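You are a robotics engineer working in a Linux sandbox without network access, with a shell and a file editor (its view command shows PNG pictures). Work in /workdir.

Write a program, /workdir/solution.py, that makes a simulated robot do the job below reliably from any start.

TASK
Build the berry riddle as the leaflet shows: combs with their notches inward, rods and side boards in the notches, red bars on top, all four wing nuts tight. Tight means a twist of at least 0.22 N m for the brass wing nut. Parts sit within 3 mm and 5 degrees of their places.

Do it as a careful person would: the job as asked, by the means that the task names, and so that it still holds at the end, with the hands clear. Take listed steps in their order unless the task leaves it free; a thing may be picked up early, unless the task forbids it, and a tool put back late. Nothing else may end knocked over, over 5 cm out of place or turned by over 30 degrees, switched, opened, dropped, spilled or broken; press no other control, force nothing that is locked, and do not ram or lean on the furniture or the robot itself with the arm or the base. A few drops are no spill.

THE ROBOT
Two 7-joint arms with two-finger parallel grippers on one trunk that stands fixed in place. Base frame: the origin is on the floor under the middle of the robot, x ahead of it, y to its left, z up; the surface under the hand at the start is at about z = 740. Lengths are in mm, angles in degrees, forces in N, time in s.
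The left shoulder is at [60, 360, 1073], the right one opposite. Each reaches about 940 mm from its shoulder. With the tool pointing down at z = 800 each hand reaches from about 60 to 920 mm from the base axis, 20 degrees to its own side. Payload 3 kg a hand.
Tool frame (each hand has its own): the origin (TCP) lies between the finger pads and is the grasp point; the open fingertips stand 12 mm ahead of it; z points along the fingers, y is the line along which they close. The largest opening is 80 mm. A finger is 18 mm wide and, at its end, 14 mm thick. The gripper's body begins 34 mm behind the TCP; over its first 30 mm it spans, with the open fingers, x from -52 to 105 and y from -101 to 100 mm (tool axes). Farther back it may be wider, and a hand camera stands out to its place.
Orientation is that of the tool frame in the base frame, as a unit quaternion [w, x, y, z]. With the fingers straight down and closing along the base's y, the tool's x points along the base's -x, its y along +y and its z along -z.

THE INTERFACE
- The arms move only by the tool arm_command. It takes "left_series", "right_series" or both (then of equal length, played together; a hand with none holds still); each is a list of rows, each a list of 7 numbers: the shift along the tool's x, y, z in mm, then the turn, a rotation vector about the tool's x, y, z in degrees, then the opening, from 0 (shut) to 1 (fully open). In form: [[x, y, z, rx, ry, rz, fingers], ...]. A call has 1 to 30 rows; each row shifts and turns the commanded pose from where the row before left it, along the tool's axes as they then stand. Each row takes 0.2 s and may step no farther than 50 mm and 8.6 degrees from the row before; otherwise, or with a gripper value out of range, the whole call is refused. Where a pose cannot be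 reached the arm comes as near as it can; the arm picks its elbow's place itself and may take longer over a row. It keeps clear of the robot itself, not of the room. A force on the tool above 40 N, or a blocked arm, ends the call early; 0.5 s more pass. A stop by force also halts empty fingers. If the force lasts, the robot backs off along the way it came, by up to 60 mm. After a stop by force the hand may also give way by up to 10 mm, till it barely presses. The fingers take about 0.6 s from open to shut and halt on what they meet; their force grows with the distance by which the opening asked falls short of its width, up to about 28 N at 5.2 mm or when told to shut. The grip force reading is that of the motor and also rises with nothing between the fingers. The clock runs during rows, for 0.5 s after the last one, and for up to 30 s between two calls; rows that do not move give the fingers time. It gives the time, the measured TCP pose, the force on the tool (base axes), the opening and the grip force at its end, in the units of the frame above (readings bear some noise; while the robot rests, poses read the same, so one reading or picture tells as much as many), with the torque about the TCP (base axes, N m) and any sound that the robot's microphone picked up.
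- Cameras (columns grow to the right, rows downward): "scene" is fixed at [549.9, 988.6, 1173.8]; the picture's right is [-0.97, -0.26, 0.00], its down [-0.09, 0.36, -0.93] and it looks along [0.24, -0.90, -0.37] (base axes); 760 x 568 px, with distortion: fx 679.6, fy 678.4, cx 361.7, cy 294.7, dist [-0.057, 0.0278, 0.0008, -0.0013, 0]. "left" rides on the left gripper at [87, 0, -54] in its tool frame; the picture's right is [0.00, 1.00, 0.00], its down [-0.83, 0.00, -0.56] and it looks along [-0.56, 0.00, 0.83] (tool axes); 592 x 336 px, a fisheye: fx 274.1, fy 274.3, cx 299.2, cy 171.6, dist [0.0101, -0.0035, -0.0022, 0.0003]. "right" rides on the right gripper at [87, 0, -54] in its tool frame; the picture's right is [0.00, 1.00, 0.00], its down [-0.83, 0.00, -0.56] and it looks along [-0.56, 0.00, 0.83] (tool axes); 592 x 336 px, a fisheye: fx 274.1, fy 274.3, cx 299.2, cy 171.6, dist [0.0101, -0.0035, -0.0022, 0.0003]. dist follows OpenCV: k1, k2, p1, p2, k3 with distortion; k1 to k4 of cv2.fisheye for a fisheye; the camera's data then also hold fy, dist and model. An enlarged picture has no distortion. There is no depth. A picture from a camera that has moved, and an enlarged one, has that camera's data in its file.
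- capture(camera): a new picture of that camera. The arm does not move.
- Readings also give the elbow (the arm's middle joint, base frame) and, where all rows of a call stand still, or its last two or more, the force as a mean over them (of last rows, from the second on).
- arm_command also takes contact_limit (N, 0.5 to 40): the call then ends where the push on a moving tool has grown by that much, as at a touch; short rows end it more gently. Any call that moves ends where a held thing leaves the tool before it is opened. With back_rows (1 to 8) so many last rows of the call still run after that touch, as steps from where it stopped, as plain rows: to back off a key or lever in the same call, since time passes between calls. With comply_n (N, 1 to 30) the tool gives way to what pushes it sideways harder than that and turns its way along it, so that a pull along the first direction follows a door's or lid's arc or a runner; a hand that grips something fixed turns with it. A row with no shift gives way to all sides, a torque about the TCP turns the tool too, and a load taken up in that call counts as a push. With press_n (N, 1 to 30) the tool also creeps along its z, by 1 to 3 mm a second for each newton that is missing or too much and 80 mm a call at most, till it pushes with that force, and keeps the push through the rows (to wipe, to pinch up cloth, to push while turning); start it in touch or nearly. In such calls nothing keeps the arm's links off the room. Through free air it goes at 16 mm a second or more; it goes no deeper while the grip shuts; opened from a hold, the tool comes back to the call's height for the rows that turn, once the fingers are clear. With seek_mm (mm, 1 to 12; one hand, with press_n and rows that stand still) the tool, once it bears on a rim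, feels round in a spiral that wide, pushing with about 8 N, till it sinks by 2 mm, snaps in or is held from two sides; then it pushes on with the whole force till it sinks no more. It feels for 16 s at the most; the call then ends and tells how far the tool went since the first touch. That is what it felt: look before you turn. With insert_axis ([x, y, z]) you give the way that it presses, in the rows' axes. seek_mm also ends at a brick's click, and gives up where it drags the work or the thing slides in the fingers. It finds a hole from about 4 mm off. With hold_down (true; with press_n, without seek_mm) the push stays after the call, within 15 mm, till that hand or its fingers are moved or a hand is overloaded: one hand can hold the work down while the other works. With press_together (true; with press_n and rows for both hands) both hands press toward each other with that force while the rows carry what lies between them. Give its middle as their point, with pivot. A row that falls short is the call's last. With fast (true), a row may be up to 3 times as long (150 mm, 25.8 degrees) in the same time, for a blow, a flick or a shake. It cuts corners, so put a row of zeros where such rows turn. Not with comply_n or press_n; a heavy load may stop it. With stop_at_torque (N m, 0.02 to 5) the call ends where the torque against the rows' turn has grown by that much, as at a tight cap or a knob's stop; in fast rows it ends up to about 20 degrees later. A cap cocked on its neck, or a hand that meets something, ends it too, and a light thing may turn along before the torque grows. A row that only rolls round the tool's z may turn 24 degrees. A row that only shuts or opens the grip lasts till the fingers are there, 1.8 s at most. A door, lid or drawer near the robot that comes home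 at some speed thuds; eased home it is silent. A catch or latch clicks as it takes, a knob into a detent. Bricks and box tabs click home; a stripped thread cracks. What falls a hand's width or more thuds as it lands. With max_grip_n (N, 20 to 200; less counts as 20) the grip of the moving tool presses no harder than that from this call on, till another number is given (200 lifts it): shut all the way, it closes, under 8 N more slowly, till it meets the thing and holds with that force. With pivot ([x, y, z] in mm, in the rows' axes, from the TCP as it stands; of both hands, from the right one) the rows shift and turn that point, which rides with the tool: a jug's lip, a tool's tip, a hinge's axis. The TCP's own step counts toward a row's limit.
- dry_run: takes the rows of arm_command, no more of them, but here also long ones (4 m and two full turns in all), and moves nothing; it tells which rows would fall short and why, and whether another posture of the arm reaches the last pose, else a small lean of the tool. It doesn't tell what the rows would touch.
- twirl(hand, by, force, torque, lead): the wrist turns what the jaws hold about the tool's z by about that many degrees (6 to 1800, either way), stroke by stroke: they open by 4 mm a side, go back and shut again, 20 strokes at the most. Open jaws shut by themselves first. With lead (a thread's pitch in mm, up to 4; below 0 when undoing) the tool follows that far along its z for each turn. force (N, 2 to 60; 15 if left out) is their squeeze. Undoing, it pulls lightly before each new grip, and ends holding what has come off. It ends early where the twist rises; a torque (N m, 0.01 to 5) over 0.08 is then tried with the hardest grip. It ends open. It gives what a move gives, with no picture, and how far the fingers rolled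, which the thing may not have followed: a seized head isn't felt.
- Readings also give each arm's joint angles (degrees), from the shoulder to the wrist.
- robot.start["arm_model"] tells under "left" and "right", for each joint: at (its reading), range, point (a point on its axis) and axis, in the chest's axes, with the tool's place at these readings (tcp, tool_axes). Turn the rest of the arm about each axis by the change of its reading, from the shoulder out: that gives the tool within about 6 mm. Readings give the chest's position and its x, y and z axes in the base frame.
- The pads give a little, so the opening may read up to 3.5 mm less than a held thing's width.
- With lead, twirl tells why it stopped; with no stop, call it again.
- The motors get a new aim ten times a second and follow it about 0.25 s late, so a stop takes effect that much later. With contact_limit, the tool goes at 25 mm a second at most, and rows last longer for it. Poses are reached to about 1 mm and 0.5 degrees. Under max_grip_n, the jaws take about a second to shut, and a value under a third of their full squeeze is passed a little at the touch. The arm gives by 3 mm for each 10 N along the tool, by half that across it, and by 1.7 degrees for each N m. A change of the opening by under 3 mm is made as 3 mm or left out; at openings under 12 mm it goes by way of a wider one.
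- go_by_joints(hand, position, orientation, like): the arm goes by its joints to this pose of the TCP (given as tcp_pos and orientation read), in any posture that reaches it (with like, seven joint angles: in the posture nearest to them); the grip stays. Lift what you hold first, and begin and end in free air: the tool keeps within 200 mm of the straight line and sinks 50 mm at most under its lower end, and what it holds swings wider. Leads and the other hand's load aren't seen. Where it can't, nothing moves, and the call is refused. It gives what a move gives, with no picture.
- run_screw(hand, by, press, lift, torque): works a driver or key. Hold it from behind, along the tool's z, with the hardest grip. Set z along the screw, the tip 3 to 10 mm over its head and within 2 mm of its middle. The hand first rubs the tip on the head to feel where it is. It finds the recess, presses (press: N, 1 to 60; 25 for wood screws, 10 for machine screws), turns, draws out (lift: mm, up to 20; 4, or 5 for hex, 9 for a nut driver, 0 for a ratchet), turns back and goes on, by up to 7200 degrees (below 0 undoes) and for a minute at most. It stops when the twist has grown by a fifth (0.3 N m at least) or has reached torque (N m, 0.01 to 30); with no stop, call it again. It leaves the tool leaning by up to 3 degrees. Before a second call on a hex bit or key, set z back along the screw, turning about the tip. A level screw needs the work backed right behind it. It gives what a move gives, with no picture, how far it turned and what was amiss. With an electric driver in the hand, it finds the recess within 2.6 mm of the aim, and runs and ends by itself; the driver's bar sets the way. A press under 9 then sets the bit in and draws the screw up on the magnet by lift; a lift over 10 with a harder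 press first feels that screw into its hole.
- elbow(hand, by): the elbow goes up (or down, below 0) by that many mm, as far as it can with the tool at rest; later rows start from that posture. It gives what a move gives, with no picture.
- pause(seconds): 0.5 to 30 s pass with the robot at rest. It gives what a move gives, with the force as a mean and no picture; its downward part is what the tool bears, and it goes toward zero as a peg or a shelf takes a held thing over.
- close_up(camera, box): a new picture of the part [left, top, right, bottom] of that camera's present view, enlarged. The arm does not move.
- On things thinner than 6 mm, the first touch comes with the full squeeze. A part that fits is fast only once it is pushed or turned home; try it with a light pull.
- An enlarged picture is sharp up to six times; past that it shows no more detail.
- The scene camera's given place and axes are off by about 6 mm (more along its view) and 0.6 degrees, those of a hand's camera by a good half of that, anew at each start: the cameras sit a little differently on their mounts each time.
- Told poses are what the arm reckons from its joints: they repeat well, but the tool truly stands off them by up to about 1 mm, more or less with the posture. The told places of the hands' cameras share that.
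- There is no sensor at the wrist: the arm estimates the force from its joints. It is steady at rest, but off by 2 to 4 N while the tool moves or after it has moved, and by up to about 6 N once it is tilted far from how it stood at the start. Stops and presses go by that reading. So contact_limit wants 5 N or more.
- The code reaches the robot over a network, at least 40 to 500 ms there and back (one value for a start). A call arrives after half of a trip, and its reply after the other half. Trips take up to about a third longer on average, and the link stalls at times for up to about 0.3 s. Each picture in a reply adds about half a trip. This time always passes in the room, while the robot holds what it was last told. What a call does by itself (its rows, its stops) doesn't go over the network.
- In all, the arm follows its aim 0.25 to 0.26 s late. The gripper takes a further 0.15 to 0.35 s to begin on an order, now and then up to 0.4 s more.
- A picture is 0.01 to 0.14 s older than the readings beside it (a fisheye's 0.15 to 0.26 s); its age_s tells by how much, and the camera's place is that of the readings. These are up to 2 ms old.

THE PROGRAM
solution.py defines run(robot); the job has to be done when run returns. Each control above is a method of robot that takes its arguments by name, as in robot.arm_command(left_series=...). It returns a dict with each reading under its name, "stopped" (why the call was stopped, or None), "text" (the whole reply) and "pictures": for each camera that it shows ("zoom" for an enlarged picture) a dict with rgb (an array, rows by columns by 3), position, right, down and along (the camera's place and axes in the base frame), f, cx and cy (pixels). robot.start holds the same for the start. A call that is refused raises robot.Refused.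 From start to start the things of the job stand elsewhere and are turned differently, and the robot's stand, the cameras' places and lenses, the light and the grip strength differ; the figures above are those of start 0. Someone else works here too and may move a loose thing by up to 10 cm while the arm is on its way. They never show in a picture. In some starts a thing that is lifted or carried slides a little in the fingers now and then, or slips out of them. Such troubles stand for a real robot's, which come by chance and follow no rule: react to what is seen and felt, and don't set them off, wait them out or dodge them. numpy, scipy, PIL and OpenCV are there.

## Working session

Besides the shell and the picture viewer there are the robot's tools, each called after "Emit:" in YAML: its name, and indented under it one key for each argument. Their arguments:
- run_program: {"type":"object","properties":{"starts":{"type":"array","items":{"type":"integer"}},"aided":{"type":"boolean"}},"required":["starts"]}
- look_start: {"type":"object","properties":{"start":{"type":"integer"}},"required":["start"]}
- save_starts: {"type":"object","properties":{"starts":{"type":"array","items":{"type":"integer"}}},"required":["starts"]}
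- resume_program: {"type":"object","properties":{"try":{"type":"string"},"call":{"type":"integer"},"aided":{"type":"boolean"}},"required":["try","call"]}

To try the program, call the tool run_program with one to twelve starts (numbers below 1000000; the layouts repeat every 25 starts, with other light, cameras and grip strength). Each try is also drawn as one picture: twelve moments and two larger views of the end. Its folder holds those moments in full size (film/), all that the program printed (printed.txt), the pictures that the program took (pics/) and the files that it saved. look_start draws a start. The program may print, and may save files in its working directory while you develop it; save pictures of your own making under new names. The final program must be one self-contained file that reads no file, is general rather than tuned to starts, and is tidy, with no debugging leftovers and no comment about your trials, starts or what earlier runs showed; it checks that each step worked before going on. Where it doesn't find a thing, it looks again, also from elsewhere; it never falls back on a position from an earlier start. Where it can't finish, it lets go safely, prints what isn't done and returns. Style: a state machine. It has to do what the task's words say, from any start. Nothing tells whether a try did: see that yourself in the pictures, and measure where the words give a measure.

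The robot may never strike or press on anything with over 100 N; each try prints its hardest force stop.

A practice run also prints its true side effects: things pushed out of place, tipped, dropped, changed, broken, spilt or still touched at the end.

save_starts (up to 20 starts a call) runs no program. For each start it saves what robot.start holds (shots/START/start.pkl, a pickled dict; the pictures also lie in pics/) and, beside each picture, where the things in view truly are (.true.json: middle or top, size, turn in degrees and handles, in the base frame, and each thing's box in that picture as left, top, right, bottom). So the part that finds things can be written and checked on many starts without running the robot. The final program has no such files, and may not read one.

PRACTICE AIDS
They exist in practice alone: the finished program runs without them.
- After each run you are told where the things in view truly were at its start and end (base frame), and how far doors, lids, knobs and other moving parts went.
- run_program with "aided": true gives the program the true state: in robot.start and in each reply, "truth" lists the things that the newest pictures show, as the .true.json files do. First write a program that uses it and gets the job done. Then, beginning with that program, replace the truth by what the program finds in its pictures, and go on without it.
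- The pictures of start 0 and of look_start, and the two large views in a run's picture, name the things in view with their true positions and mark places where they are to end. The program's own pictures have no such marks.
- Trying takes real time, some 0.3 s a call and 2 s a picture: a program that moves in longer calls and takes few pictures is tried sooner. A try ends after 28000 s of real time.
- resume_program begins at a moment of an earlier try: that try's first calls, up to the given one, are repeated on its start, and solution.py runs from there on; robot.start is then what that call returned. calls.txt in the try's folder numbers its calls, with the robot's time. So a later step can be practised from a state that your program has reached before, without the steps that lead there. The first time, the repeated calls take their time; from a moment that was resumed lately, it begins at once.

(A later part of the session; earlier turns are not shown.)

```bash
cd /workdir && cat src/50_arm.py
```

```text
# ---------------------------------------------------------------- the arms

DOWN = frame(turn=np.diag([-1.0, 1.0, -1.0]))
MOUNT = frame((86.6, 0, -53.9), rotation((0, -34.2, 0)) @ np.c_[Y, -X, Z])
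FULL_GAP = 80.0
STILL = np.zeros(6)
TRAVEL_Z = TABLE_Z + 145   # a carried part clears the studs
TRAVEL_X = 770.0           # and the leaflet


class Setback(Exception):
    """A step did not go as planned."""


def tool_pose(x, y, z, yaw=0.0, pitch=0.0):
    """Fingers down; at yaw 0 the camera is on the robot's side, and pitch raises it."""
    return flat_pose(x, y, z, yaw) @ DOWN @ spin(y=pitch)


def heading(tool):
    return math.degrees(math.atan2(-tool[0, 1], tool[1, 1]))


def raised(pose, by):
    return shift(z=by) @ pose


def at_height(pose, z):
    return raised(pose, z - pose[2, 3])


class Arm:
    def __init__(self, robot, name, readings, corrections):
        self.robot, self.name, self.readings, self.corrections = robot, name, readings, corrections
        self.side = 1 if name == "left" else -1
        self.lens = robot.start["pictures"][name]
        model = robot.start["arm_model"][name]
        points = np.array(model["point"])
        self.shoulder = points[0] + robot.start["chest position"]
        self.length = np.linalg.norm(points[3] - points[0]) + np.linalg.norm(points[4] - points[3])
        to_wrist = np.array(model["tool_axes"]) @ (points[4] - model["tcp"])
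        self.wrist_back, self.wrist_aside = -to_wrist[2], math.hypot(*to_wrist[:2])
        self.roll_range = model["range"][6]
        self.opening = min(1.0, self.gap / FULL_GAP)
        self.home = tool_pose(430, 430 * self.side, 1060)
        self.aim = self.pose   # the pose that the arm was last told to take
        self.least_gap = 0.0   # while the fingers hold something

    def reading(self, name):
        return self.readings[f"{self.name}_{name}"]

    @property
    def pose(self):
        w, x, y, z = self.reading("orientation")
        return frame(self.reading("tcp_pos"), Rotation.from_quat([x, y, z, w]).as_matrix())

    @property
    def gap(self):
        return self.reading("finger_gap")

    @property
    def force(self):
        return np.array(self.reading("wrist_force"))

    @property
    def twist(self):
        """The torque against a clockwise turn, seen from above."""
        return self.reading("wrist_torque")[2]

    def azimuth(self, tool):
        x, y, _ = tool[:3, 3] - self.shoulder
        return math.degrees(math.atan2(y, x))

    def roll(self, tool):
        """About how the wrist's last joint stands at a pose."""
        middle = np.mean(self.roll_range)
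        return middle + wrap(self.side * (heading(tool) - self.azimuth(tool)) - middle)

    def slack(self, tool):
        """By how much a pose is within reach, in mm or degrees of the wrist's roll."""
        axis = tool[:3, 2]
        to_shoulder = self.shoulder - (tool[:3, 3] - self.wrist_back * axis)
        stretch = np.linalg.norm(to_shoulder - self.wrist_aside * unit(to_shoulder - axis * (axis @ to_shoulder)))
        roll = self.roll(tool)
        return min(self.length - stretch, stretch - 300, roll - self.roll_range[0] - 8, self.roll_range[1] - 8 - roll)

    def path(self, start, goals, stride):
        """The steps that lead through the goals, turning the way that the wrist allows."""
        steps = []
        for goal in goals:
            swing = self.side * (self.roll(goal) - self.roll(start)) + self.azimuth(goal) - self.azimuth(start)
            lean = rotation_vector(inverse(spin(z=swing) @ start) @ goal)
            count = max(distance(start, goal) / stride, (abs(swing) + np.linalg.norm(lean)) / 8)
            if start[2, 2] < -0.9999 and np.linalg.norm(lean) < 0.5:   # a row that only rolls may be longer
                count = min(count, max(distance(start, goal) / min(stride, 1.0), abs(swing) / 23))
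            count = math.ceil(count - 1e-4)
            before = start
            for share in np.arange(1, count + 1) / max(count, 1):
                turn = rotation(Z * swing * share) @ start[:3, :3] @ rotation(lean * share)
                after = frame(start[:3, 3] + share * (goal[:3, 3] - start[:3, 3]), turn)
                steps.append(difference(before, after))
                before = after
            start = goal
        return steps

    def play(self, steps, **options):
        """Runs steps given in the tool's axes, and tells why they were stopped, if they were.

        The robot takes rows to a tenth of a millimetre, so each row makes up for the rounding of the last.
        """
        exact = self.aim
        for first in range(0, len(steps), 30):
            rows, aim = [], self.aim
            for step in steps[first:first + 30]:
                exact = exact @ offset(step)
                row = difference(aim, exact).round(1)
                aim = aim @ offset(row)
                rows.append([*map(float, row), self.opening])
            reply = self.robot.arm_command(**{f"{self.name}_series": rows}, **options)
            self.readings.update(reply)
            self.aim = aim
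            if reply["stopped"] or distance(self.aim, self.pose) > 6:
                self.aim = self.pose
            if self.gap < self.least_gap:
                self.least_gap = 0.0
                raise Setback(f"the part has slipped out of the {self.name} hand")
            if reply["stopped"]:
                return reply["stopped"]
        return None

    def go(self, *goals, gap=None, stride=45.0, rest=3, **options):
        if gap is not None:
            self.opening = gap / FULL_GAP
        return self.play(self.path(self.aim, goals, stride) + [STILL] * rest, **options)

    def travel(self, goal, gap=None, rest=3):
        """Up, across on the robot's side of the leaflet, and down to the goal."""
        height = max(TRAVEL_Z, min(self.aim[2, 3], goal[2, 3]))
        leave, reach = (at_height(pose, max(height, pose[2, 3])) for pose in (self.aim, goal))
        way = [leave, reach, goal]
        if abs(leave[1, 3] - reach[1, 3]) > 60 or abs(wrap(heading(leave) - heading(reach))) > 20:
            way[1:1] = [shift(x=min(0, TRAVEL_X - pose[0, 3])) @ pose for pose in (leave, reach)]
        if gap is not None and self.aim[2, 3] < TRAVEL_Z - 1:
            self.demand(self.go(leave, rest=0))
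        self.demand(self.go(*way, gap=gap, rest=rest))
        if distance(self.pose, goal) > 8:
            raise Setback(f"the {self.name} hand did not get where it was sent")
        if rest and distance(self.pose, self.aim) > 1.2:   # after a stop, the robot's aim is known only roughly
            self.aim = frame(self.pose[:3, 3], self.aim[:3, :3])

    def demand(self, stopped):
        if stopped:
            raise Setback(f"the {self.name} hand was stopped: {stopped}")

    def align(self, goal, tolerance, arm_length=0.0):
        """Brings the tool to a pose more closely than one move does; it shakes off friction by a hop."""
        for gain in (0.8, 0.6, 0.5, 0.4, 0.4, 0.3, 0.3, 0.3):
            miss, turn = goal[:3, 3] - self.pose[:3, 3], wrap(heading(goal) - heading(self.pose))
            if max(abs(miss @ goal[:3, 1]) + arm_length * abs(math.radians(turn)), 0.6 * np.linalg.norm(miss[:2])) < tolerance:
                break
            aim = frame(self.aim[:3, 3] + gain * miss, rotation(gain * turn * Z) @ self.aim[:3, :3])
            self.demand(self.play(self.path(self.aim, [raised(aim, 3)], 9) + self.path(raised(aim, 3), [aim], 1.6) + [STILL] * 3))

    def sink(self, by, stride, limit):
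        """Goes straight down, gently; tells whether it met something on the way."""
        return self.go(raised(self.aim, -by), stride=stride, contact_limit=limit)

    def feel_way(self):
        """Feels round on a rim till the tool sinks in."""
        self.play([STILL] * 2, press_n=8, seek_mm=3)
        self.aim = self.pose

    def open(self, gap):
        self.opening, self.least_gap = gap / FULL_GAP, 0.0
        self.play([STILL])

    def shut(self, width):
        """Tells whether the fingers met something of this width."""
        self.open(0)
        met = width - 4 < self.gap < width + 1.5
        self.least_gap = width - 5 if met else 0.0
        return met

    def look(self, points, margin=10, screens=()):
        """An enlarged picture of the part of the view in which the points lie."""
        local = apply(inverse(self.pose @ MOUNT @ self.corrections[self.name]), points)
        angle = np.arctan2(np.hypot(local[:, 0], local[:, 1]), local[:, 2])
        pixels = [self.lens["cx"], self.lens["cy"]] + self.lens["f"] * angle[:, None] * unit(local[:, :2])
        size = np.array(self.lens["rgb"].shape[1::-1])
        half = np.maximum(80, np.ptp(pixels, axis=0) / 2 + margin)
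        middle = (pixels.min(0) + pixels.max(0)) / 2
        corners = np.r_[np.clip(middle - half, 0, size - 30), np.clip(middle + half, 30, size)]
        reply = self.robot.close_up(camera=self.name, box=[int(value) for value in corners])
        view = View(reply["pictures"]["zoom"], self.corrections, self.name, screens)
        view.tool = view.told @ inverse(MOUNT)
        view.screens.append((np.concatenate([HAND[:2], finger_boxes(self.gap)]) + [[-1.5], [1.5]], view.tool))
        return view
```

```bash
cd /workdir && cat src/60_plan.py
```

```text
# ---------------------------------------------------------------- planning

@dataclasses.dataclass
class Grip:
    width: float       # between the pads
    heights: tuple     # of the TCP in the part's frame
    offsets: tuple     # of the TCP from the part's middle toward the camera; the first is the best
    pitches: tuple = (0,)
    turns: tuple = (0,)
    cost: float = 0.0  # a grip that costs is only for moving a part aside

    def ways(self):
        return itertools.product([self], (0, 180), self.turns, self.offsets, self.pitches, self.heights)


GRIPS = {
    COMB: [Grip(24, (15, 20.5), (34, 25.5, 42.5, 51, 17, 0, -17, -34, -42.5, -51, 59.5, 76, -76), (0, 12, -10))],
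    BAR: [Grip(24, (17, 20.5), (34, 25, 42, 12, 0, 50, -12, -25, -36, -45, 60, 78, -60, -78), (0, 12, -10))],
    ROD: [Grip(12, (8.2,), (38, 30, 46, 22, 54, 62, 76, 90), (0, -10))],
    BOARD: [Grip(8, (33.5, 37), (38, 30, 46, 22, 54, 12, 0, 70, 85))],
    NUT: [Grip(16.5, (13.6,), (0,), (0, -10, 12, -15, 30, 44), (0, -22, 22)),
          Grip(35.8, (18,), (0,), (0, -15, 25, 44), (90,), cost=25)],
}
WALL_GRIP = Grip(14, (BASE_TOP - 3,), (0, -8, -16, 5), (0, -6, -12, 15))
ORDER = (COMB, ROD, BOARD, BAR, NUT)
ENTRY = {COMB: STUD_TOP - BASE_TOP, BAR: STUD_TOP - BASE_TOP - COMB_HEIGHT, ROD: COMB_HEIGHT - NOTCH_FLOOR,
         BOARD: COMB_HEIGHT - NOTCH_FLOOR, NUT: STUD_TOP - BASE_TOP - COMB_HEIGHT - BAR_HEIGHT}
WAYS_ROUND = {COMB: (0,), BAR: (0, 180), ROD: (0, 180), BOARD: (0, 180), NUT: tuple(range(0, 360, 30))}
RELEASE_GAP = 8.0
LEAST_ROOM = 1.2


@dataclasses.dataclass(eq=False)
class Seat:
    shape: Shape
    place: np.ndarray   # in the base's frame
    part: Part = None
    tight: bool = False


def make_seats():
    """The places of the parts, in the order of the leaflet. Every other rod goes first, to leave the fingers room."""
    floor, top = BASE_TOP + NOTCH_FLOOR, BASE_TOP + COMB_HEIGHT
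    return ([Seat(COMB, flat_pose(STUD_X * s, 0, BASE_TOP, 90 * s)) for s in (-1, 1)]
            + [Seat(ROD, shift(0, y, floor + ROD_RADIUS)) for y in ROD_NOTCHES[::2] + ROD_NOTCHES[1::2]]
            + [Seat(BOARD, shift(0, y, floor)) for y in BOARD_NOTCHES]
            + [Seat(BAR, flat_pose(STUD_X * s, 0, top, 90 * s)) for s in (-1, 1)]
            + [Seat(NUT, shift(x, y, top + BAR_HEIGHT)) for x, y in STUD_PLACES])


@dataclasses.dataclass
class Move:
    """How a part gets to a seat, or to a place on the table."""
    cost: float
    arm: Arm
    part: Part
    grasp: np.ndarray   # the tool in the part's frame
    grip: Grip
    gap: float          # of the open fingers
    goal: np.ndarray = None
    seat: Seat = None
    short: float = 0.0  # how far above its seat the part has to be let go


class Room:
    """How far the hand, at some pose, stays from a set of points and from the table."""

    def __init__(self, tool, points):
        points = apply(inverse(tool), points[points[:, 2] > tool[2, 3] - 22])
        x, y, z = np.abs(points.T)
        self.beside_fingers = points[(x < 18) & (y < 70)]
        self.body = box_distance(points[(points[:, 2] < -26) & (x < 115) & (y < 112)], HAND).min(initial=8)
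        if min(apply(tool, corners(HAND))[:, 2].min() - 8, apply(tool, [[5, 0, 12.2], [-5, 0, 12.2]])[:, 2].min()) < TABLE_Z + 0.5:
            self.body = -1

    def at(self, gap):
        return min(self.body, box_distance(self.beside_fingers, finger_boxes(gap)).min(initial=8))


def grasp_pose(off, height, pitch):
    """A pitched tool keeps its pads over the same point, and its tips at the same height."""
    sin, cos = math.sin(math.radians(pitch)), math.cos(math.radians(pitch))
    return tool_pose(8 * sin - off, 0, height - 12.2 * (1 - cos) + 6 * abs(sin), 0, pitch)


def centred(held, grasp):
    """A part's pose in the tool's frame once the fingers have pushed it to their middle and squared it."""
    miss = difference(grasp, inverse(held))
    return inverse(grasp @ offset(miss * [1, 0, 1, 0, 1, 0]))


def around(points, pose, radius):
    return points[np.linalg.norm(points[:, :2] - pose[:2, 3], axis=1) < radius]


def apart(a, b):
    return box_distance(apply(inverse(a.pose), b.points), a.shape.boxes).min()


class Bench:
    """What is known of the table, and the planning of moves on it."""

    def __init__(self, arms):
        self.arms, self.seats = arms, make_seats()
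        self.base, self.loose = None, []
        self.site = None               # where the base is to stand while the riddle is built
        self.free = None               # the cells on which nothing fixed stands
        self.fixed = np.zeros((0, 3))  # points of the rack and the leaflet

    @property
    def built(self):
        return [self.base] + [seat.part for seat in self.seats if seat.part]

    @property
    def parts(self):
        return self.built + self.loose

    def others(self, part):
        return [other for other in self.parts if other is not part]

    def solids(self, but=None):
        return [other.solid for other in self.others(but)]

    def points(self, parts):
        return np.concatenate([self.fixed] + [part.points for part in parts])

    def set_base(self, pose):
        change, self.base.pose = pose @ inverse(self.base.pose), pose
        for part in self.built[1:]:
            part.pose = change @ part.pose

    def build_in(self, part, seat):
        self.loose.remove(part)
        seat.part = part

    def place_of(self, seat, like=None):
        """Where a seat is now, turned the way round that is most like a pose. Rods and boards go by the combs."""
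        pose = self.base.pose @ seat.place
        position, yaw = pose[:3, 3], yaw_of(pose)
        if seat.shape in (ROD, BOARD):
            notches = [apply(comb.part.pose @ inverse(comb.place) @ seat.place, [np.sign(comb.place[0, 3]) * STUD_X, 0, 0])
                       for comb in self.seats[:2]]
            position[:2], yaw = np.mean(notches, axis=0)[:2], math.degrees(math.atan2(*(notches[1] - notches[0])[1::-1]))
        way = 0 if like is None else min(WAYS_ROUND[seat.shape], key=lambda way: abs(wrap(yaw + way - yaw_of(like))))
        return flat_pose(*position, yaw + way)

    def open_combs(self):
        """The combs on the base, as long as no bar covers them."""
        covered = any(seat.part for seat in self.seats if seat.shape is BAR)
        return [seat.part for seat in self.seats[:2] if seat.part and not covered]

    def open_seats(self):
        """The seats of the leaflet's steps so far, but for those that a later part covers."""
        filled = {seat.shape for seat in self.seats if seat.part}
        due = [seat.shape for seat in self.next_seats()]
        shapes = [shape for shape, cover in ((COMB, ROD), (ROD, BAR), (BOARD, BAR), (BAR, NUT)) if cover not in filled]
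        return [seat for seat in self.seats if seat.shape in shapes and (seat.shape in filled or seat.shape in due)]

    def take_in(self, survey):
        clutter = survey.clutter(self.parts)
        self.free = survey.table & ~clutter & ~survey.leaflet
        wall = survey.leaflet & ~ndimage.binary_erosion(survey.leaflet)
        self.fixed = np.concatenate([GRID[clutter] + CLUTTER_HEIGHT * Z]
                                    + [GRID[wall][::3] + height * Z for height in range(10, 200, 20)])

    def next_seats(self):
        """The empty seats of the leaflet's present step."""
        empty = [seat for seat in self.seats if not seat.part]
        return [seat for seat in empty if seat.shape is empty[0].shape][:1 if empty and empty[0].shape is ROD else None]

    def built_before(self, shape):
        """The riddle on its site, as it will be when the parts of this shape are due."""
        return [Part(BASE, self.site)] + [Part(seat.shape, self.site @ seat.place) for seat in self.seats
                                          if ORDER.index(seat.shape) < ORDER.index(shape)]

    def picks(self, part, points):
        """The ways to take hold of a part, the best first."""
        own, points, found = part.points, around(points, part.pose, 260), []
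        for grip, flip, turn, off, pitch, height in (way for grip in GRIPS[part.shape] for way in grip.ways()):
            grasp = spin(z=flip + turn) @ grasp_pose(off, height, pitch)
            tool = part.pose @ grasp
            slacks = [min(arm.slack(tool), arm.slack(at_height(tool, TRAVEL_Z))) for arm in self.arms]
            if max(slacks) < 4 or (pitch and Room(tool, own).body < 3):
                continue
            room = Room(tool, points)
            space, margin = max((min(room.at(grip.width + 2 * margin), margin), margin) for margin in (1.5, 2, 3, 4.5, 6))
            if space < LEAST_ROOM:
                continue
            cost = (grip.cost + 0.25 * abs(off - grip.offsets[0]) + 0.6 * abs(pitch) + 0.4 * abs(turn - grip.turns[0])
                    + abs(height - grip.heights[0]) + 40 / space)
            found += [Move(cost + 60 / slack, arm, part, grasp, grip, grip.width + 2 * margin)
                      for arm, slack in zip(self.arms, slacks) if slack >= 4]
        return sorted(found, key=lambda move: move.cost)

    def put(self, move, goal, points, seat=None):
        """The move with this goal, if the hand can get there."""
        shape, tool = move.part.shape, goal @ move.grasp
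        slack = min(move.arm.slack(tool), move.arm.slack(at_height(tool, TRAVEL_Z + 45)))
        if slack < 4:
            return None
        cost = move.cost + 60 / slack + abs(move.arm.roll(tool) - move.arm.roll(move.part.pose @ move.grasp)) / 40
        for short in (0, 11.5, 13) if seat and shape is ROD else (0,):
            space = Room(raised(tool, short), points).at(move.grip.width + RELEASE_GAP)
            if space >= LEAST_ROOM:
                return dataclasses.replace(move, cost=cost + 10 / space + 3 * short, goal=goal, seat=seat, short=short)
        return None

    def suits(self, move, seat, tool):
        """Whether the grasp allows the work at the seat."""
        if move.grip.cost:
            return False
        if seat.shape is NUT:
            return tool[2, 2] < -0.95 and move.arm.slack(tool_pose(*tool[:2, 3], TRAVEL_Z)) > 15
        return abs(move.grasp[0, 3]) < 56

    def into(self, picks, seat, base, points):
        """The best of the picks by which the part can be put into a seat."""
        best = None
        for move in picks:
            if best and move.cost > best.cost:
                break
            for way in WAYS_ROUND[seat.shape]:
                goal = base @ seat.place @ spin(z=way)
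                option = self.suits(move, seat, goal @ move.grasp) and self.put(move, goal, points, seat)
                if option and (not best or option.cost < best.cost):
                    best = option
        return best

    def plan_build(self, seats):
        """The best direct move of a loose part into one of these seats."""
        moves = []
        for part in self.loose:
            if part.shape is seats[0].shape:
                points = self.points(self.others(part))
                picks = self.picks(part, points)
                moves += [self.into(picks, seat, self.base.pose, points) for seat in seats]
        return min(filter(None, moves), key=lambda move: move.cost, default=None)

    def serves(self, part, seat, others):
        """Whether a part can be taken from where it lies to a seat, when its turn has come."""
        later = [other for other in others if ORDER.index(other.shape) >= ORDER.index(part.shape)]
        points = self.points(self.built_before(part.shape) + later)
        return self.into(self.picks(part, points)[:30], seat, self.site, points) is not None

    def hinders(self, part, others):
        """Whether a part would keep the hand from one of the others that is due before it."""
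        for other in others:
            if ORDER.index(other.shape) < ORDER.index(part.shape) and len(around(other.points, part.pose, 150)):
                rest = [each for each in others if each is not other]
                if apart(part, other) < 45 and not self.picks(other, self.points(rest + [part])):
                    return True
        return False

    def free_spots(self, part, keep_clear):
        """Poses on the table with room round them, first the roomy ones that are near and not at the table's edge."""
        shape, free = part.shape, self.free.copy()
        for other in [*self.others(part), *keep_clear]:
            if other.shape is BASE:
                cv2.fillConvexPoly(free.view(np.uint8), cv2.convexHull(np.c_[cells(other.points)[::-1]].astype(np.int32)), 0)
            free[cells(other.points)] = False
        space, edge = ndimage.distance_transform_edt(free) * CELL, GRID[self.free, 0].min()
        outline, spots = shape.skin[shape.skin[:, 2] < shape.skin[:, 2].min() + 4][::3], []
        for place in GRID[::5, ::6][space[::5, ::6] > 20]:
            for yaw in range(0, 180, 30 if shape is NUT else 90):
                pose = flat_pose(*place[:2], TABLE_Z + ROD_RADIUS * (shape is ROD), yaw)
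                points = apply(pose, outline)
                least = space[cells(points)].min()
                if least > 15 and distance(pose, part.pose) > 25:
                    way = distance(pose, part.pose) + 0.5 * distance(pose, self.site)
                    spots.append((way + 6 * max(0, 40 - least) + 50 * max(0, 25 - least) + 3 * max(0, edge + 90 - place[0]), pose))
        return [pose for _, pose in sorted(spots, key=lambda spot: spot[0])]

    def plan_park(self, part, seat, keep_clear=()):
        """A move to a free place on the table from which the part can go to a seat."""
        shape, points = part.shape, self.points(self.others(part))
        picks, loose = self.picks(part, points), [other for other in self.loose if other is not part]
        picks = [move for arm in self.arms for move in [move for move in picks if move.arm is arm][:6]]
        stretch = 0 if shape is NUT else 60
        builders = [arm for arm in self.arms if arm.slack(tool_pose(*(self.site @ seat.place)[:2, 3], TRAVEL_Z)) > -stretch]
        tried, effort = [], 0
        for pose in self.free_spots(part, keep_clear) if picks else []:
            tool = tool_pose(*pose[:3, 3])
            if (not any(arm.slack(tool) > -stretch for arm in builders) or not any(move.arm.slack(tool) > -stretch for move in picks)
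                    or shape is not NUT and any(alike(pose, other) for other in tried[-300:])):
                continue
            tried.append(pose)
            near = around(points, pose, 215)
            moves = [self.put(move, pose @ spin(z=way), near) for move in picks for way in (0, 180)]
            move = min(filter(None, moves), key=lambda move: move.cost, default=None)
            if move and self.serves(Part(shape, move.goal), seat, loose) and not self.hinders(Part(shape, move.goal), loose):
                return move
            effort += (1 if shape is NUT else 5) * (move is not None)
            if effort > 400:
                break
        return None

    def seats_by_need(self, part):
        """The empty seats of this part's kind, first those that the fewest of the other loose parts can go to."""
        rest = [other for other in self.loose if other is not part and other.shape is part.shape]
        seats = [seat for seat in self.seats if seat.shape is part.shape and not seat.part]
        if part.shape is not NUT:
            return seats[:1]
        return sorted(seats, key=lambda seat: sum(self.serves(other, seat, []) for other in rest))

    def base_sweep(self, site):
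        """The base along its way to a site; it turns toward the end, when it has left its neighbours."""
        start, way = self.base.pose, []
        for share in np.linspace(0, 1, 13):
            turn = wrap(yaw_of(site) - yaw_of(start)) * share ** 2
            way.append(Part(BASE, flat_pose(*(start[:2, 3] + share * (site[:2, 3] - start[:2, 3])), start[2, 3], yaw_of(start) + turn)))
        return way

    def in_the_way(self, site):
        """The loose parts that the base would touch on its way to a site, and whether it would touch the rack."""
        outline = np.array([box(-130, 130, -96, 96, -20, 100)])
        backs = [inverse(base.pose) for base in self.base_sweep(site)]

        def touched(points):
            gaps = [box_distance(apply(back, points), outline).min(initial=99) for back in backs]
            return min(gaps) < min(6.0, gaps[0] - 1.0) or gaps[0] < -4

        return [part for part in self.loose if touched(part.points)], touched(self.fixed)

    def choose_site(self):
        """Near the table's edge, in the middle, where each arm reaches the studs on its side."""
        x = GRID[self.free & (np.abs(GRID[..., 1]) < 150), 0].min() + 96 + 13
        yaw = 90 + 180 * round((yaw_of(self.base.pose) - 90) / 180)

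        def trouble(site):
            parts, rack = self.in_the_way(site)
            return 100 * rack + 3 * len(parts) + abs(site[1, 3]) / 30

        self.site = min((flat_pose(x, y, TABLE_Z, yaw) for y in range(-50, 51, 5)), key=trouble)

    def plan_drag(self):
        """A hold on the base's near wall."""
        points, moves = self.points(self.loose), []
        wall = -89 * np.sign(self.base.pose[0, 1])
        for arm, (_, flip, _, off, pitch, height) in itertools.product(self.arms, WALL_GRIP.ways()):
            grasp = shift(y=wall) @ spin(z=flip) @ tool_pose(-off, 0, height, 0, pitch)
            tools = [pose @ grasp for pose in (self.base.pose, self.site, raised(self.base.pose, TRAVEL_Z - TABLE_Z))]
            slack = min(arm.slack(tool) for tool in tools)
            space = min(Room(tools[0], points).at(28), Room(tools[0], self.base.points).body)
            if slack > 2 and space > 3:
                moves.append(Move(abs(off) / 4 + abs(pitch) / 2 + 60 / slack + 20 / space, arm, self.base, grasp, WALL_GRIP, 28, self.site))
        return min(moves, key=lambda move: move.cost, default=None)
```

```bash
cd /workdir && sed -n 1,290p src/70_states.py
```

```text
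# ---------------------------------------------------------------- the job

class State(enum.Enum):
    CALIBRATE = enum.auto()
    SURVEY = enum.auto()
    CHOOSE = enum.auto()
    DRAW_BASE = enum.auto()
    PICK = enum.auto()
    PARK = enum.auto()
    APPROACH = enum.auto()
    AIM = enum.auto()
    ENTER = enum.auto()
    SEAT = enum.auto()
    CHECK = enum.auto()
    TIGHTEN = enum.auto()
    RECOVER = enum.auto()
    FINISH = enum.auto()


LOOK_Z = TABLE_Z + 175
MOST_SETBACKS = 25
GOOD_FIT = 0.5

# How far a part may lie from where it is thought to be: along its x, y, z and about them.
ON_TABLE = {BASE: [8, 8, 1, 0.2, 0.2, 2], COMB: [8, 5, 1, 0.3, 0.3, 2], BAR: [8, 5, 1, 0.3, 0.3, 2],
            BOARD: [14, 5, 1, 0.5, 0.3, 2], ROD: [16, 5, 5, 0, 2, 2], NUT: [5, 5, 1, 1, 1, 20]}
# The same for a carried part, in the tool's axes.
IN_HAND = {COMB: [8, 1, 5, 1, 5, 0.5], BAR: [8, 1, 5, 1, 5, 0.5], BOARD: [8, 0.6, 5, 1, 5, 0.4],
           ROD: [8, 0.6, 5, 0, 5, 0.4], NUT: [2.5, 0.6, 3, 2, 10, 25]}
# Where the aim goes at each further attempt at a seat, along the tool's x and y.
FEELERS = [(0, 0), (0, 0), (1, 0), (-1, 0), (0, 0.7), (0, -0.7), (0, 0)]

PLAIN_TIP, PITCH = 5.5, 1.0   # a nut slides so far on to its stud before the thread takes it
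TURNING_Z = TABLE_Z + 95.2    # the fingers hold the hub all the way down, and stay clear of the bar
WING_GAP = 47.0               # the open fingers pass round the wings
TIGHT = 0.33                  # N m: the 0.22 that is asked, and half as much again


class Job:
    def __init__(self, robot):
        readings, corrections = dict(robot.start), {"left": np.eye(4), "right": np.eye(4)}
        self.refused = robot.Refused
        self.arms = [Arm(robot, name, readings, corrections) for name in corrections]
        self.arm = self.arms[0]   # the one over the table
        self.bench = Bench(self.arms)
        self.uncalibrated = list(self.arms)
        self.move = None          # the move under way
        self.held = None          # the carried part in the tool's frame
        self.origin = None        # where it was taken from
        self.attempts = 0         # at the present seat
        self.setbacks = 0
        self.surveys = 0          # since the last part was built in
        self.parkings = 0
        self.unsure = False       # of where the loose parts lie

    def step(self, state):
        try:
            return getattr(self, state.name.lower())()
        except (Setback, self.refused) as setback:
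            print(f"{state.name}: {setback}")
            self.setbacks += 1
            if state is State.FINISH:
                return None
            return State.RECOVER if self.setbacks <= MOST_SETBACKS else State.FINISH

    # ------------------------------------------------------------ helpers

    def use(self, arm):
        """Only one hand is over the table at a time."""
        for other in self.arms:
            if other is not arm and distance(other.aim, other.home) > 20:
                other.travel(other.home, rest=0)
        self.arm = arm
        return arm

    def refit(self, part, views, reach):
        found = locate(views, part.shape, part.pose, reach, self.bench.solids(part))
        if found.support < GOOD_FIT or found.points < 20:
            raise Setback(f"the {part.shape.name} is not where it was")
        if part is self.bench.base:
            self.bench.set_base(found.pose)
        else:
            part.pose = found.pose

    def riddle_points(self):
        return apply(self.bench.base.pose, corners(box(-130, 130, -96, 96, BASE_TOP, STUD_TOP)))

    def overlook(self, yaw, back=0.0, aside=0.0):
        """A picture of the whole riddle, from over its middle or from so far off."""
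        arm = self.arm
        pose = tool_pose(*self.bench.base.pose[:2, 3], LOOK_Z, yaw) @ shift(28 + back, aside)
        nearer = unit((arm.shoulder - pose[:3, 3]) * (X + Y))
        arm.travel(next((shift(*nearer * way) @ pose for way in range(0, 200, 10) if arm.slack(shift(*nearer * way) @ pose) > 5), pose))
        return arm.look(self.riddle_points())

    def refit_riddle(self, views):
        """All that is built as one piece, then the combs, which have some play on their studs."""
        bench = self.bench
        built = [part for part in bench.built if part.shape is not NUT]
        others = [part.solid for part in bench.parts if part not in built]
        found = locate(views, joined(built), bench.base.pose, ON_TABLE[BASE], others)
        if found.support < GOOD_FIT or found.points < 100:
            raise Setback("the riddle is not where it was")
        bench.set_base(found.pose)
        for comb in bench.open_combs():
            found = refine(views, COMB, comb.pose, comb.pose, [0.7, 0.7, 0.02, 0, 0, 0.3], bench.solids(comb))
            if found.support > GOOD_FIT:
                comb.pose = found.pose

    def watch_neighbours(self, view, centre):
        """Someone may have moved one of the things that lie near."""
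        for part in self.bench.loose:
            if part is not self.move.part and len(around(part.points, centre, 130)):
                share = colour_share([view], "table", (part.shape.cores, part.pose), self.bench.solids(part))
                if share is not None and share > 0.6:
                    raise Setback(f"a {part.shape.name} has been moved")

    def measure_held(self, view):
        """Where the carried part is in the fingers."""
        part, found = self.move.part, Fit(None)
        for widen in (1, [3, 1, 3, 1, 3, 1]):
            if found.support < 0.6:
                reach = np.reshape(np.multiply(IN_HAND[part.shape], widen), (2, 3)) @ np.abs(self.held[:3, :3]).round()
                found = max(found, fit([view], part.shape, view.tool @ self.held, reach.ravel()), key=lambda each: each.support)
        if found.support < (0.3 if part.shape is NUT else 0.4):
            raise Setback(f"the {part.shape.name} is not seen in the fingers")
        part.pose = upright(part.shape, found.pose)
        self.held = inverse(view.tool) @ part.pose

    def held_points(self):
        """The stretch of the carried part that the hand's camera can see."""
        points = apply(self.held, self.move.part.shape.skin)
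        return apply(self.arm.pose, points[(points[:, 0] > -20) & (points[:, 0] < 115)])

    def seat_pose(self):
        """Where the carried part is to end, the way round that it is carried."""
        return self.bench.place_of(self.move.seat, self.move.goal)

    def tool_for(self, goal):
        """The tool's pose that brings the carried part to a goal."""
        return goal @ inverse(self.held)

    def let_go(self):
        arm = self.arm
        arm.open(arm.gap + RELEASE_GAP + 1)
        self.held = None
        arm.demand(arm.go(raised(arm.aim, 24), stride=8, rest=0))

    # ------------------------------------------------------------ looking round

    def calibrate(self):
        """Finds how a hand's camera sits, by looking at the base from several sides."""
        arm, bench = self.use(self.uncalibrated[0]), self.bench
        for x, y in ((720, 60), (700, 250), (620, -60)):
            arm.travel(tool_pose(x, y * arm.side, TABLE_Z + 290), gap=FULL_GAP)
            views = [arm.look(corners(box(560, 1000, -230, 230, TABLE_Z, TABLE_Z)))]
            found = Survey(views).find({BASE: 1}, [])
            if found:
                break
        else:
            raise Setback("the base is not seen")
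        bench.base = found[0]
        centre = shift(min(bench.base.pose[0, 3], 820), np.clip(bench.base.pose[1, 3], -30, 30), TABLE_Z)
        for x, y, z, yaw, pitch in ((-80, 80, 260, 75, 0), (-70, 60, 170, 0, 0), (-60, 110, 210, -90, 0), (-30, 110, 190, -170, 20)):
            arm.travel(centre @ tool_pose(x, y * arm.side, z, yaw * arm.side, pitch))
            views.append(arm.look(self.riddle_points()))
        fits = [fit([view], BASE, bench.base.pose, [14, 14, 7, 2, 2, 2]) for view in views]
        if min(found.support for found in fits) < GOOD_FIT:
            raise Setback("the base is not seen well from all sides")
        bench.base.pose, error = calibrate_camera(views, BASE, flat_pose(*bench.base.pose[:2, 3], TABLE_Z, yaw_of(bench.base.pose)), fits)
        if error > 1.5:
            raise Setback("the views of the base do not agree")
        self.uncalibrated.pop(0)
        return State.CALIBRATE if self.uncalibrated else State.SURVEY

    def survey(self):
        """Looks over the whole table; each further survey in a row does so from other places."""
        bench, views = self.bench, []
        x, y, z = ((700, 0, 330), (640, 50, 290), (750, -40, 360))[self.surveys % 3]
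        self.surveys, self.unsure = self.surveys + 1, False
        for arm in sorted(self.arms, key=lambda arm: arm is not self.arm):
            self.use(arm)
            for middle in (110, 380):
                arm.travel(tool_pose(x, (middle + y) * arm.side, TABLE_Z + z), gap=FULL_GAP)
                views.append(arm.look(corners(box(540, 1000, middle - 230, middle + 230, TABLE_Z, TABLE_Z)) * [1, arm.side, 1]))
        survey, bench.loose = Survey(views), []
        if len(bench.built) == 1:
            found = locate(views, BASE, bench.base.pose, ON_TABLE[BASE], bench.solids(bench.base))
            for pose in [found.pose] if found.support > GOOD_FIT else [base.pose for base in survey.find({BASE: 1}, [])]:
                bench.set_base(pose @ spin(z=180 * round(wrap(yaw_of(bench.base.pose) - yaw_of(pose)) / 180)))
        wanted = {shape: sum(seat.shape is shape and not seat.part for seat in bench.seats) for shape in ORDER}
        bench.loose = survey.find(wanted, bench.built)
        bench.take_in(survey)
        return State.SURVEY if len(bench.loose) < sum(wanted.values()) and self.surveys < 2 else State.CHOOSE

    def lies_home(self, part, seat, views):
        """Whether the views show a part at its seat rather than riding on something; its pose follows what they show."""
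        place, others = self.bench.place_of(seat, part.pose), self.bench.solids(part)
        home = refine(views, part.shape, part.pose, place, [1, 0.7, 0.05, 0.2, 0.02, 0.3], others)
        if home.support < 0.75 and (seat.part or home.support > GOOD_FIT):
            free = fit(views, part.shape, raised(place, 7), [4, 2, 7, 2, 3, 1], others=others)
            ends = part.shape.boxes[:, 1, 0].max() * np.array([X, -X])
            if free.support > home.support + 0.08:
                if (np.abs(apply(inverse(place) @ free.pose, ends) - ends) > [3, 2.5, 4.5]).any():
                    return False
                home.support = free.support
        part.pose = upright(part.shape, home.pose)
        return home.support > GOOD_FIT

    def check(self):
        """Looks the riddle over from two sides, and notes which seats are filled."""
        bench, yaw = self.bench, heading(self.arm.aim)
        yaw += 90 * self.surveys - wrap(yaw - yaw_of(bench.base.pose), 90)
        views = [self.overlook(yaw, 30 * side, 55 * side) for side in (-1, 1)]
        self.refit_riddle(views)
        for seat in bench.open_seats():
            if seat.part or self.unsure:
                part = seat.part or Part(seat.shape, bench.place_of(seat))
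                home = self.lies_home(part, seat, views)
                if seat.part and not home:
                    print(f"CHECK: a {seat.shape.name} does not lie home")
                    self.setbacks, self.unsure = self.setbacks + 1, True
                seat.part = part if home else None
        return State.SURVEY if self.unsure and bench.next_seats() else State.CHOOSE

    def choose(self):
        """Plans the next move."""
        bench = self.bench
        if bench.site is None:
            bench.choose_site()
        way = difference(bench.site, bench.base.pose)
        if np.linalg.norm(way[:2]) > (10 if len(bench.built) == 1 else 25) or abs(way[5]) > 8:
            return self.clear_way()
        seats = bench.next_seats()
        for seat in bench.seats:
            if seat.shape is NUT and seat.part and not seat.tight:
                arm = max(self.arms, key=lambda arm: arm.slack(tool_pose(*seat.part.pose[:3, 3])) + 20 * (arm is self.arm))
                self.move = Move(0, arm, seat.part, None, GRIPS[NUT][0], WING_GAP, seat=seat)
                return State.TIGHTEN
        if not seats:
            return State.FINISH
        self.move = bench.plan_build(seats)
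        if self.move:
            return State.PICK
        due = [part for part in bench.loose if part.shape is seats[0].shape]
        neighbours = [other for part in due for other in bench.loose if other not in due and apart(part, other) < 40]
        return self.park_one([(part, seats[0]) for part in due] + [(part, None) for part in neighbours])

    def clear_way(self):
        """The far studs are out of reach where the base stands, so it is drawn nearer; what is in its way goes aside first."""
        bench = self.bench
        bench.choose_site()
        blockers, _ = bench.in_the_way(bench.site)
        finished = bench.points(bench.built_before(NUT))
        blockers += [part for part in bench.loose if part.shape is NUT and part not in blockers and not bench.picks(part, finished)]
        if blockers:
            return self.park_one([(part, None) for part in sorted(blockers, key=lambda part: part.shape is not NUT)],
                                 bench.base_sweep(bench.site))
        self.move = bench.plan_drag()
        return State.DRAW_BASE if self.move else self.stuck("the base cannot be gripped")

    def park_one(self, choices, keep_clear=()):
        if self.parkings < 30:
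            for part, seat in choices:
                for target in [seat] if seat else self.bench.seats_by_need(part):
                    self.move = self.bench.plan_park(part, target, keep_clear)
                    if self.move:
                        self.parkings += 1
                        return State.PICK
        return self.stuck("no way is found to fetch the next part")

    def stuck(self, reason):
        print(reason)
        return State.RECOVER if self.surveys < 4 else State.FINISH

    # ------------------------------------------------------------ moving things on the table

    def take_hold(self):
        """Looks at the part from above and from close by, and shuts the fingers on it."""
        move, arm, part, width = self.move, self.use(self.move.arm), self.move.part, self.move.grip.width
        tool = part.pose @ move.grasp
        arm.travel(at_height(tool, TRAVEL_Z), gap=move.gap)
        view = arm.look(np.concatenate([part.points, apply(tool, corners(box(-90, 90, -90, 90, 0, 0)))]))
        self.refit(part, [view], ON_TABLE[part.shape])
        self.watch_neighbours(view, tool)
        tool = part.pose @ move.grasp
        hover = max(tool[2, 3] + 32, TABLE_Z + 58)
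        arm.demand(arm.go(at_height(tool, TRAVEL_Z), at_height(tool, hover), stride=30))
        view = arm.look(around(part.points, tool @ shift(x=30), 110 if part.shape is BASE else 75), margin=25)
        self.refit(part, [view], np.array(ON_TABLE[part.shape]) / 2)
```

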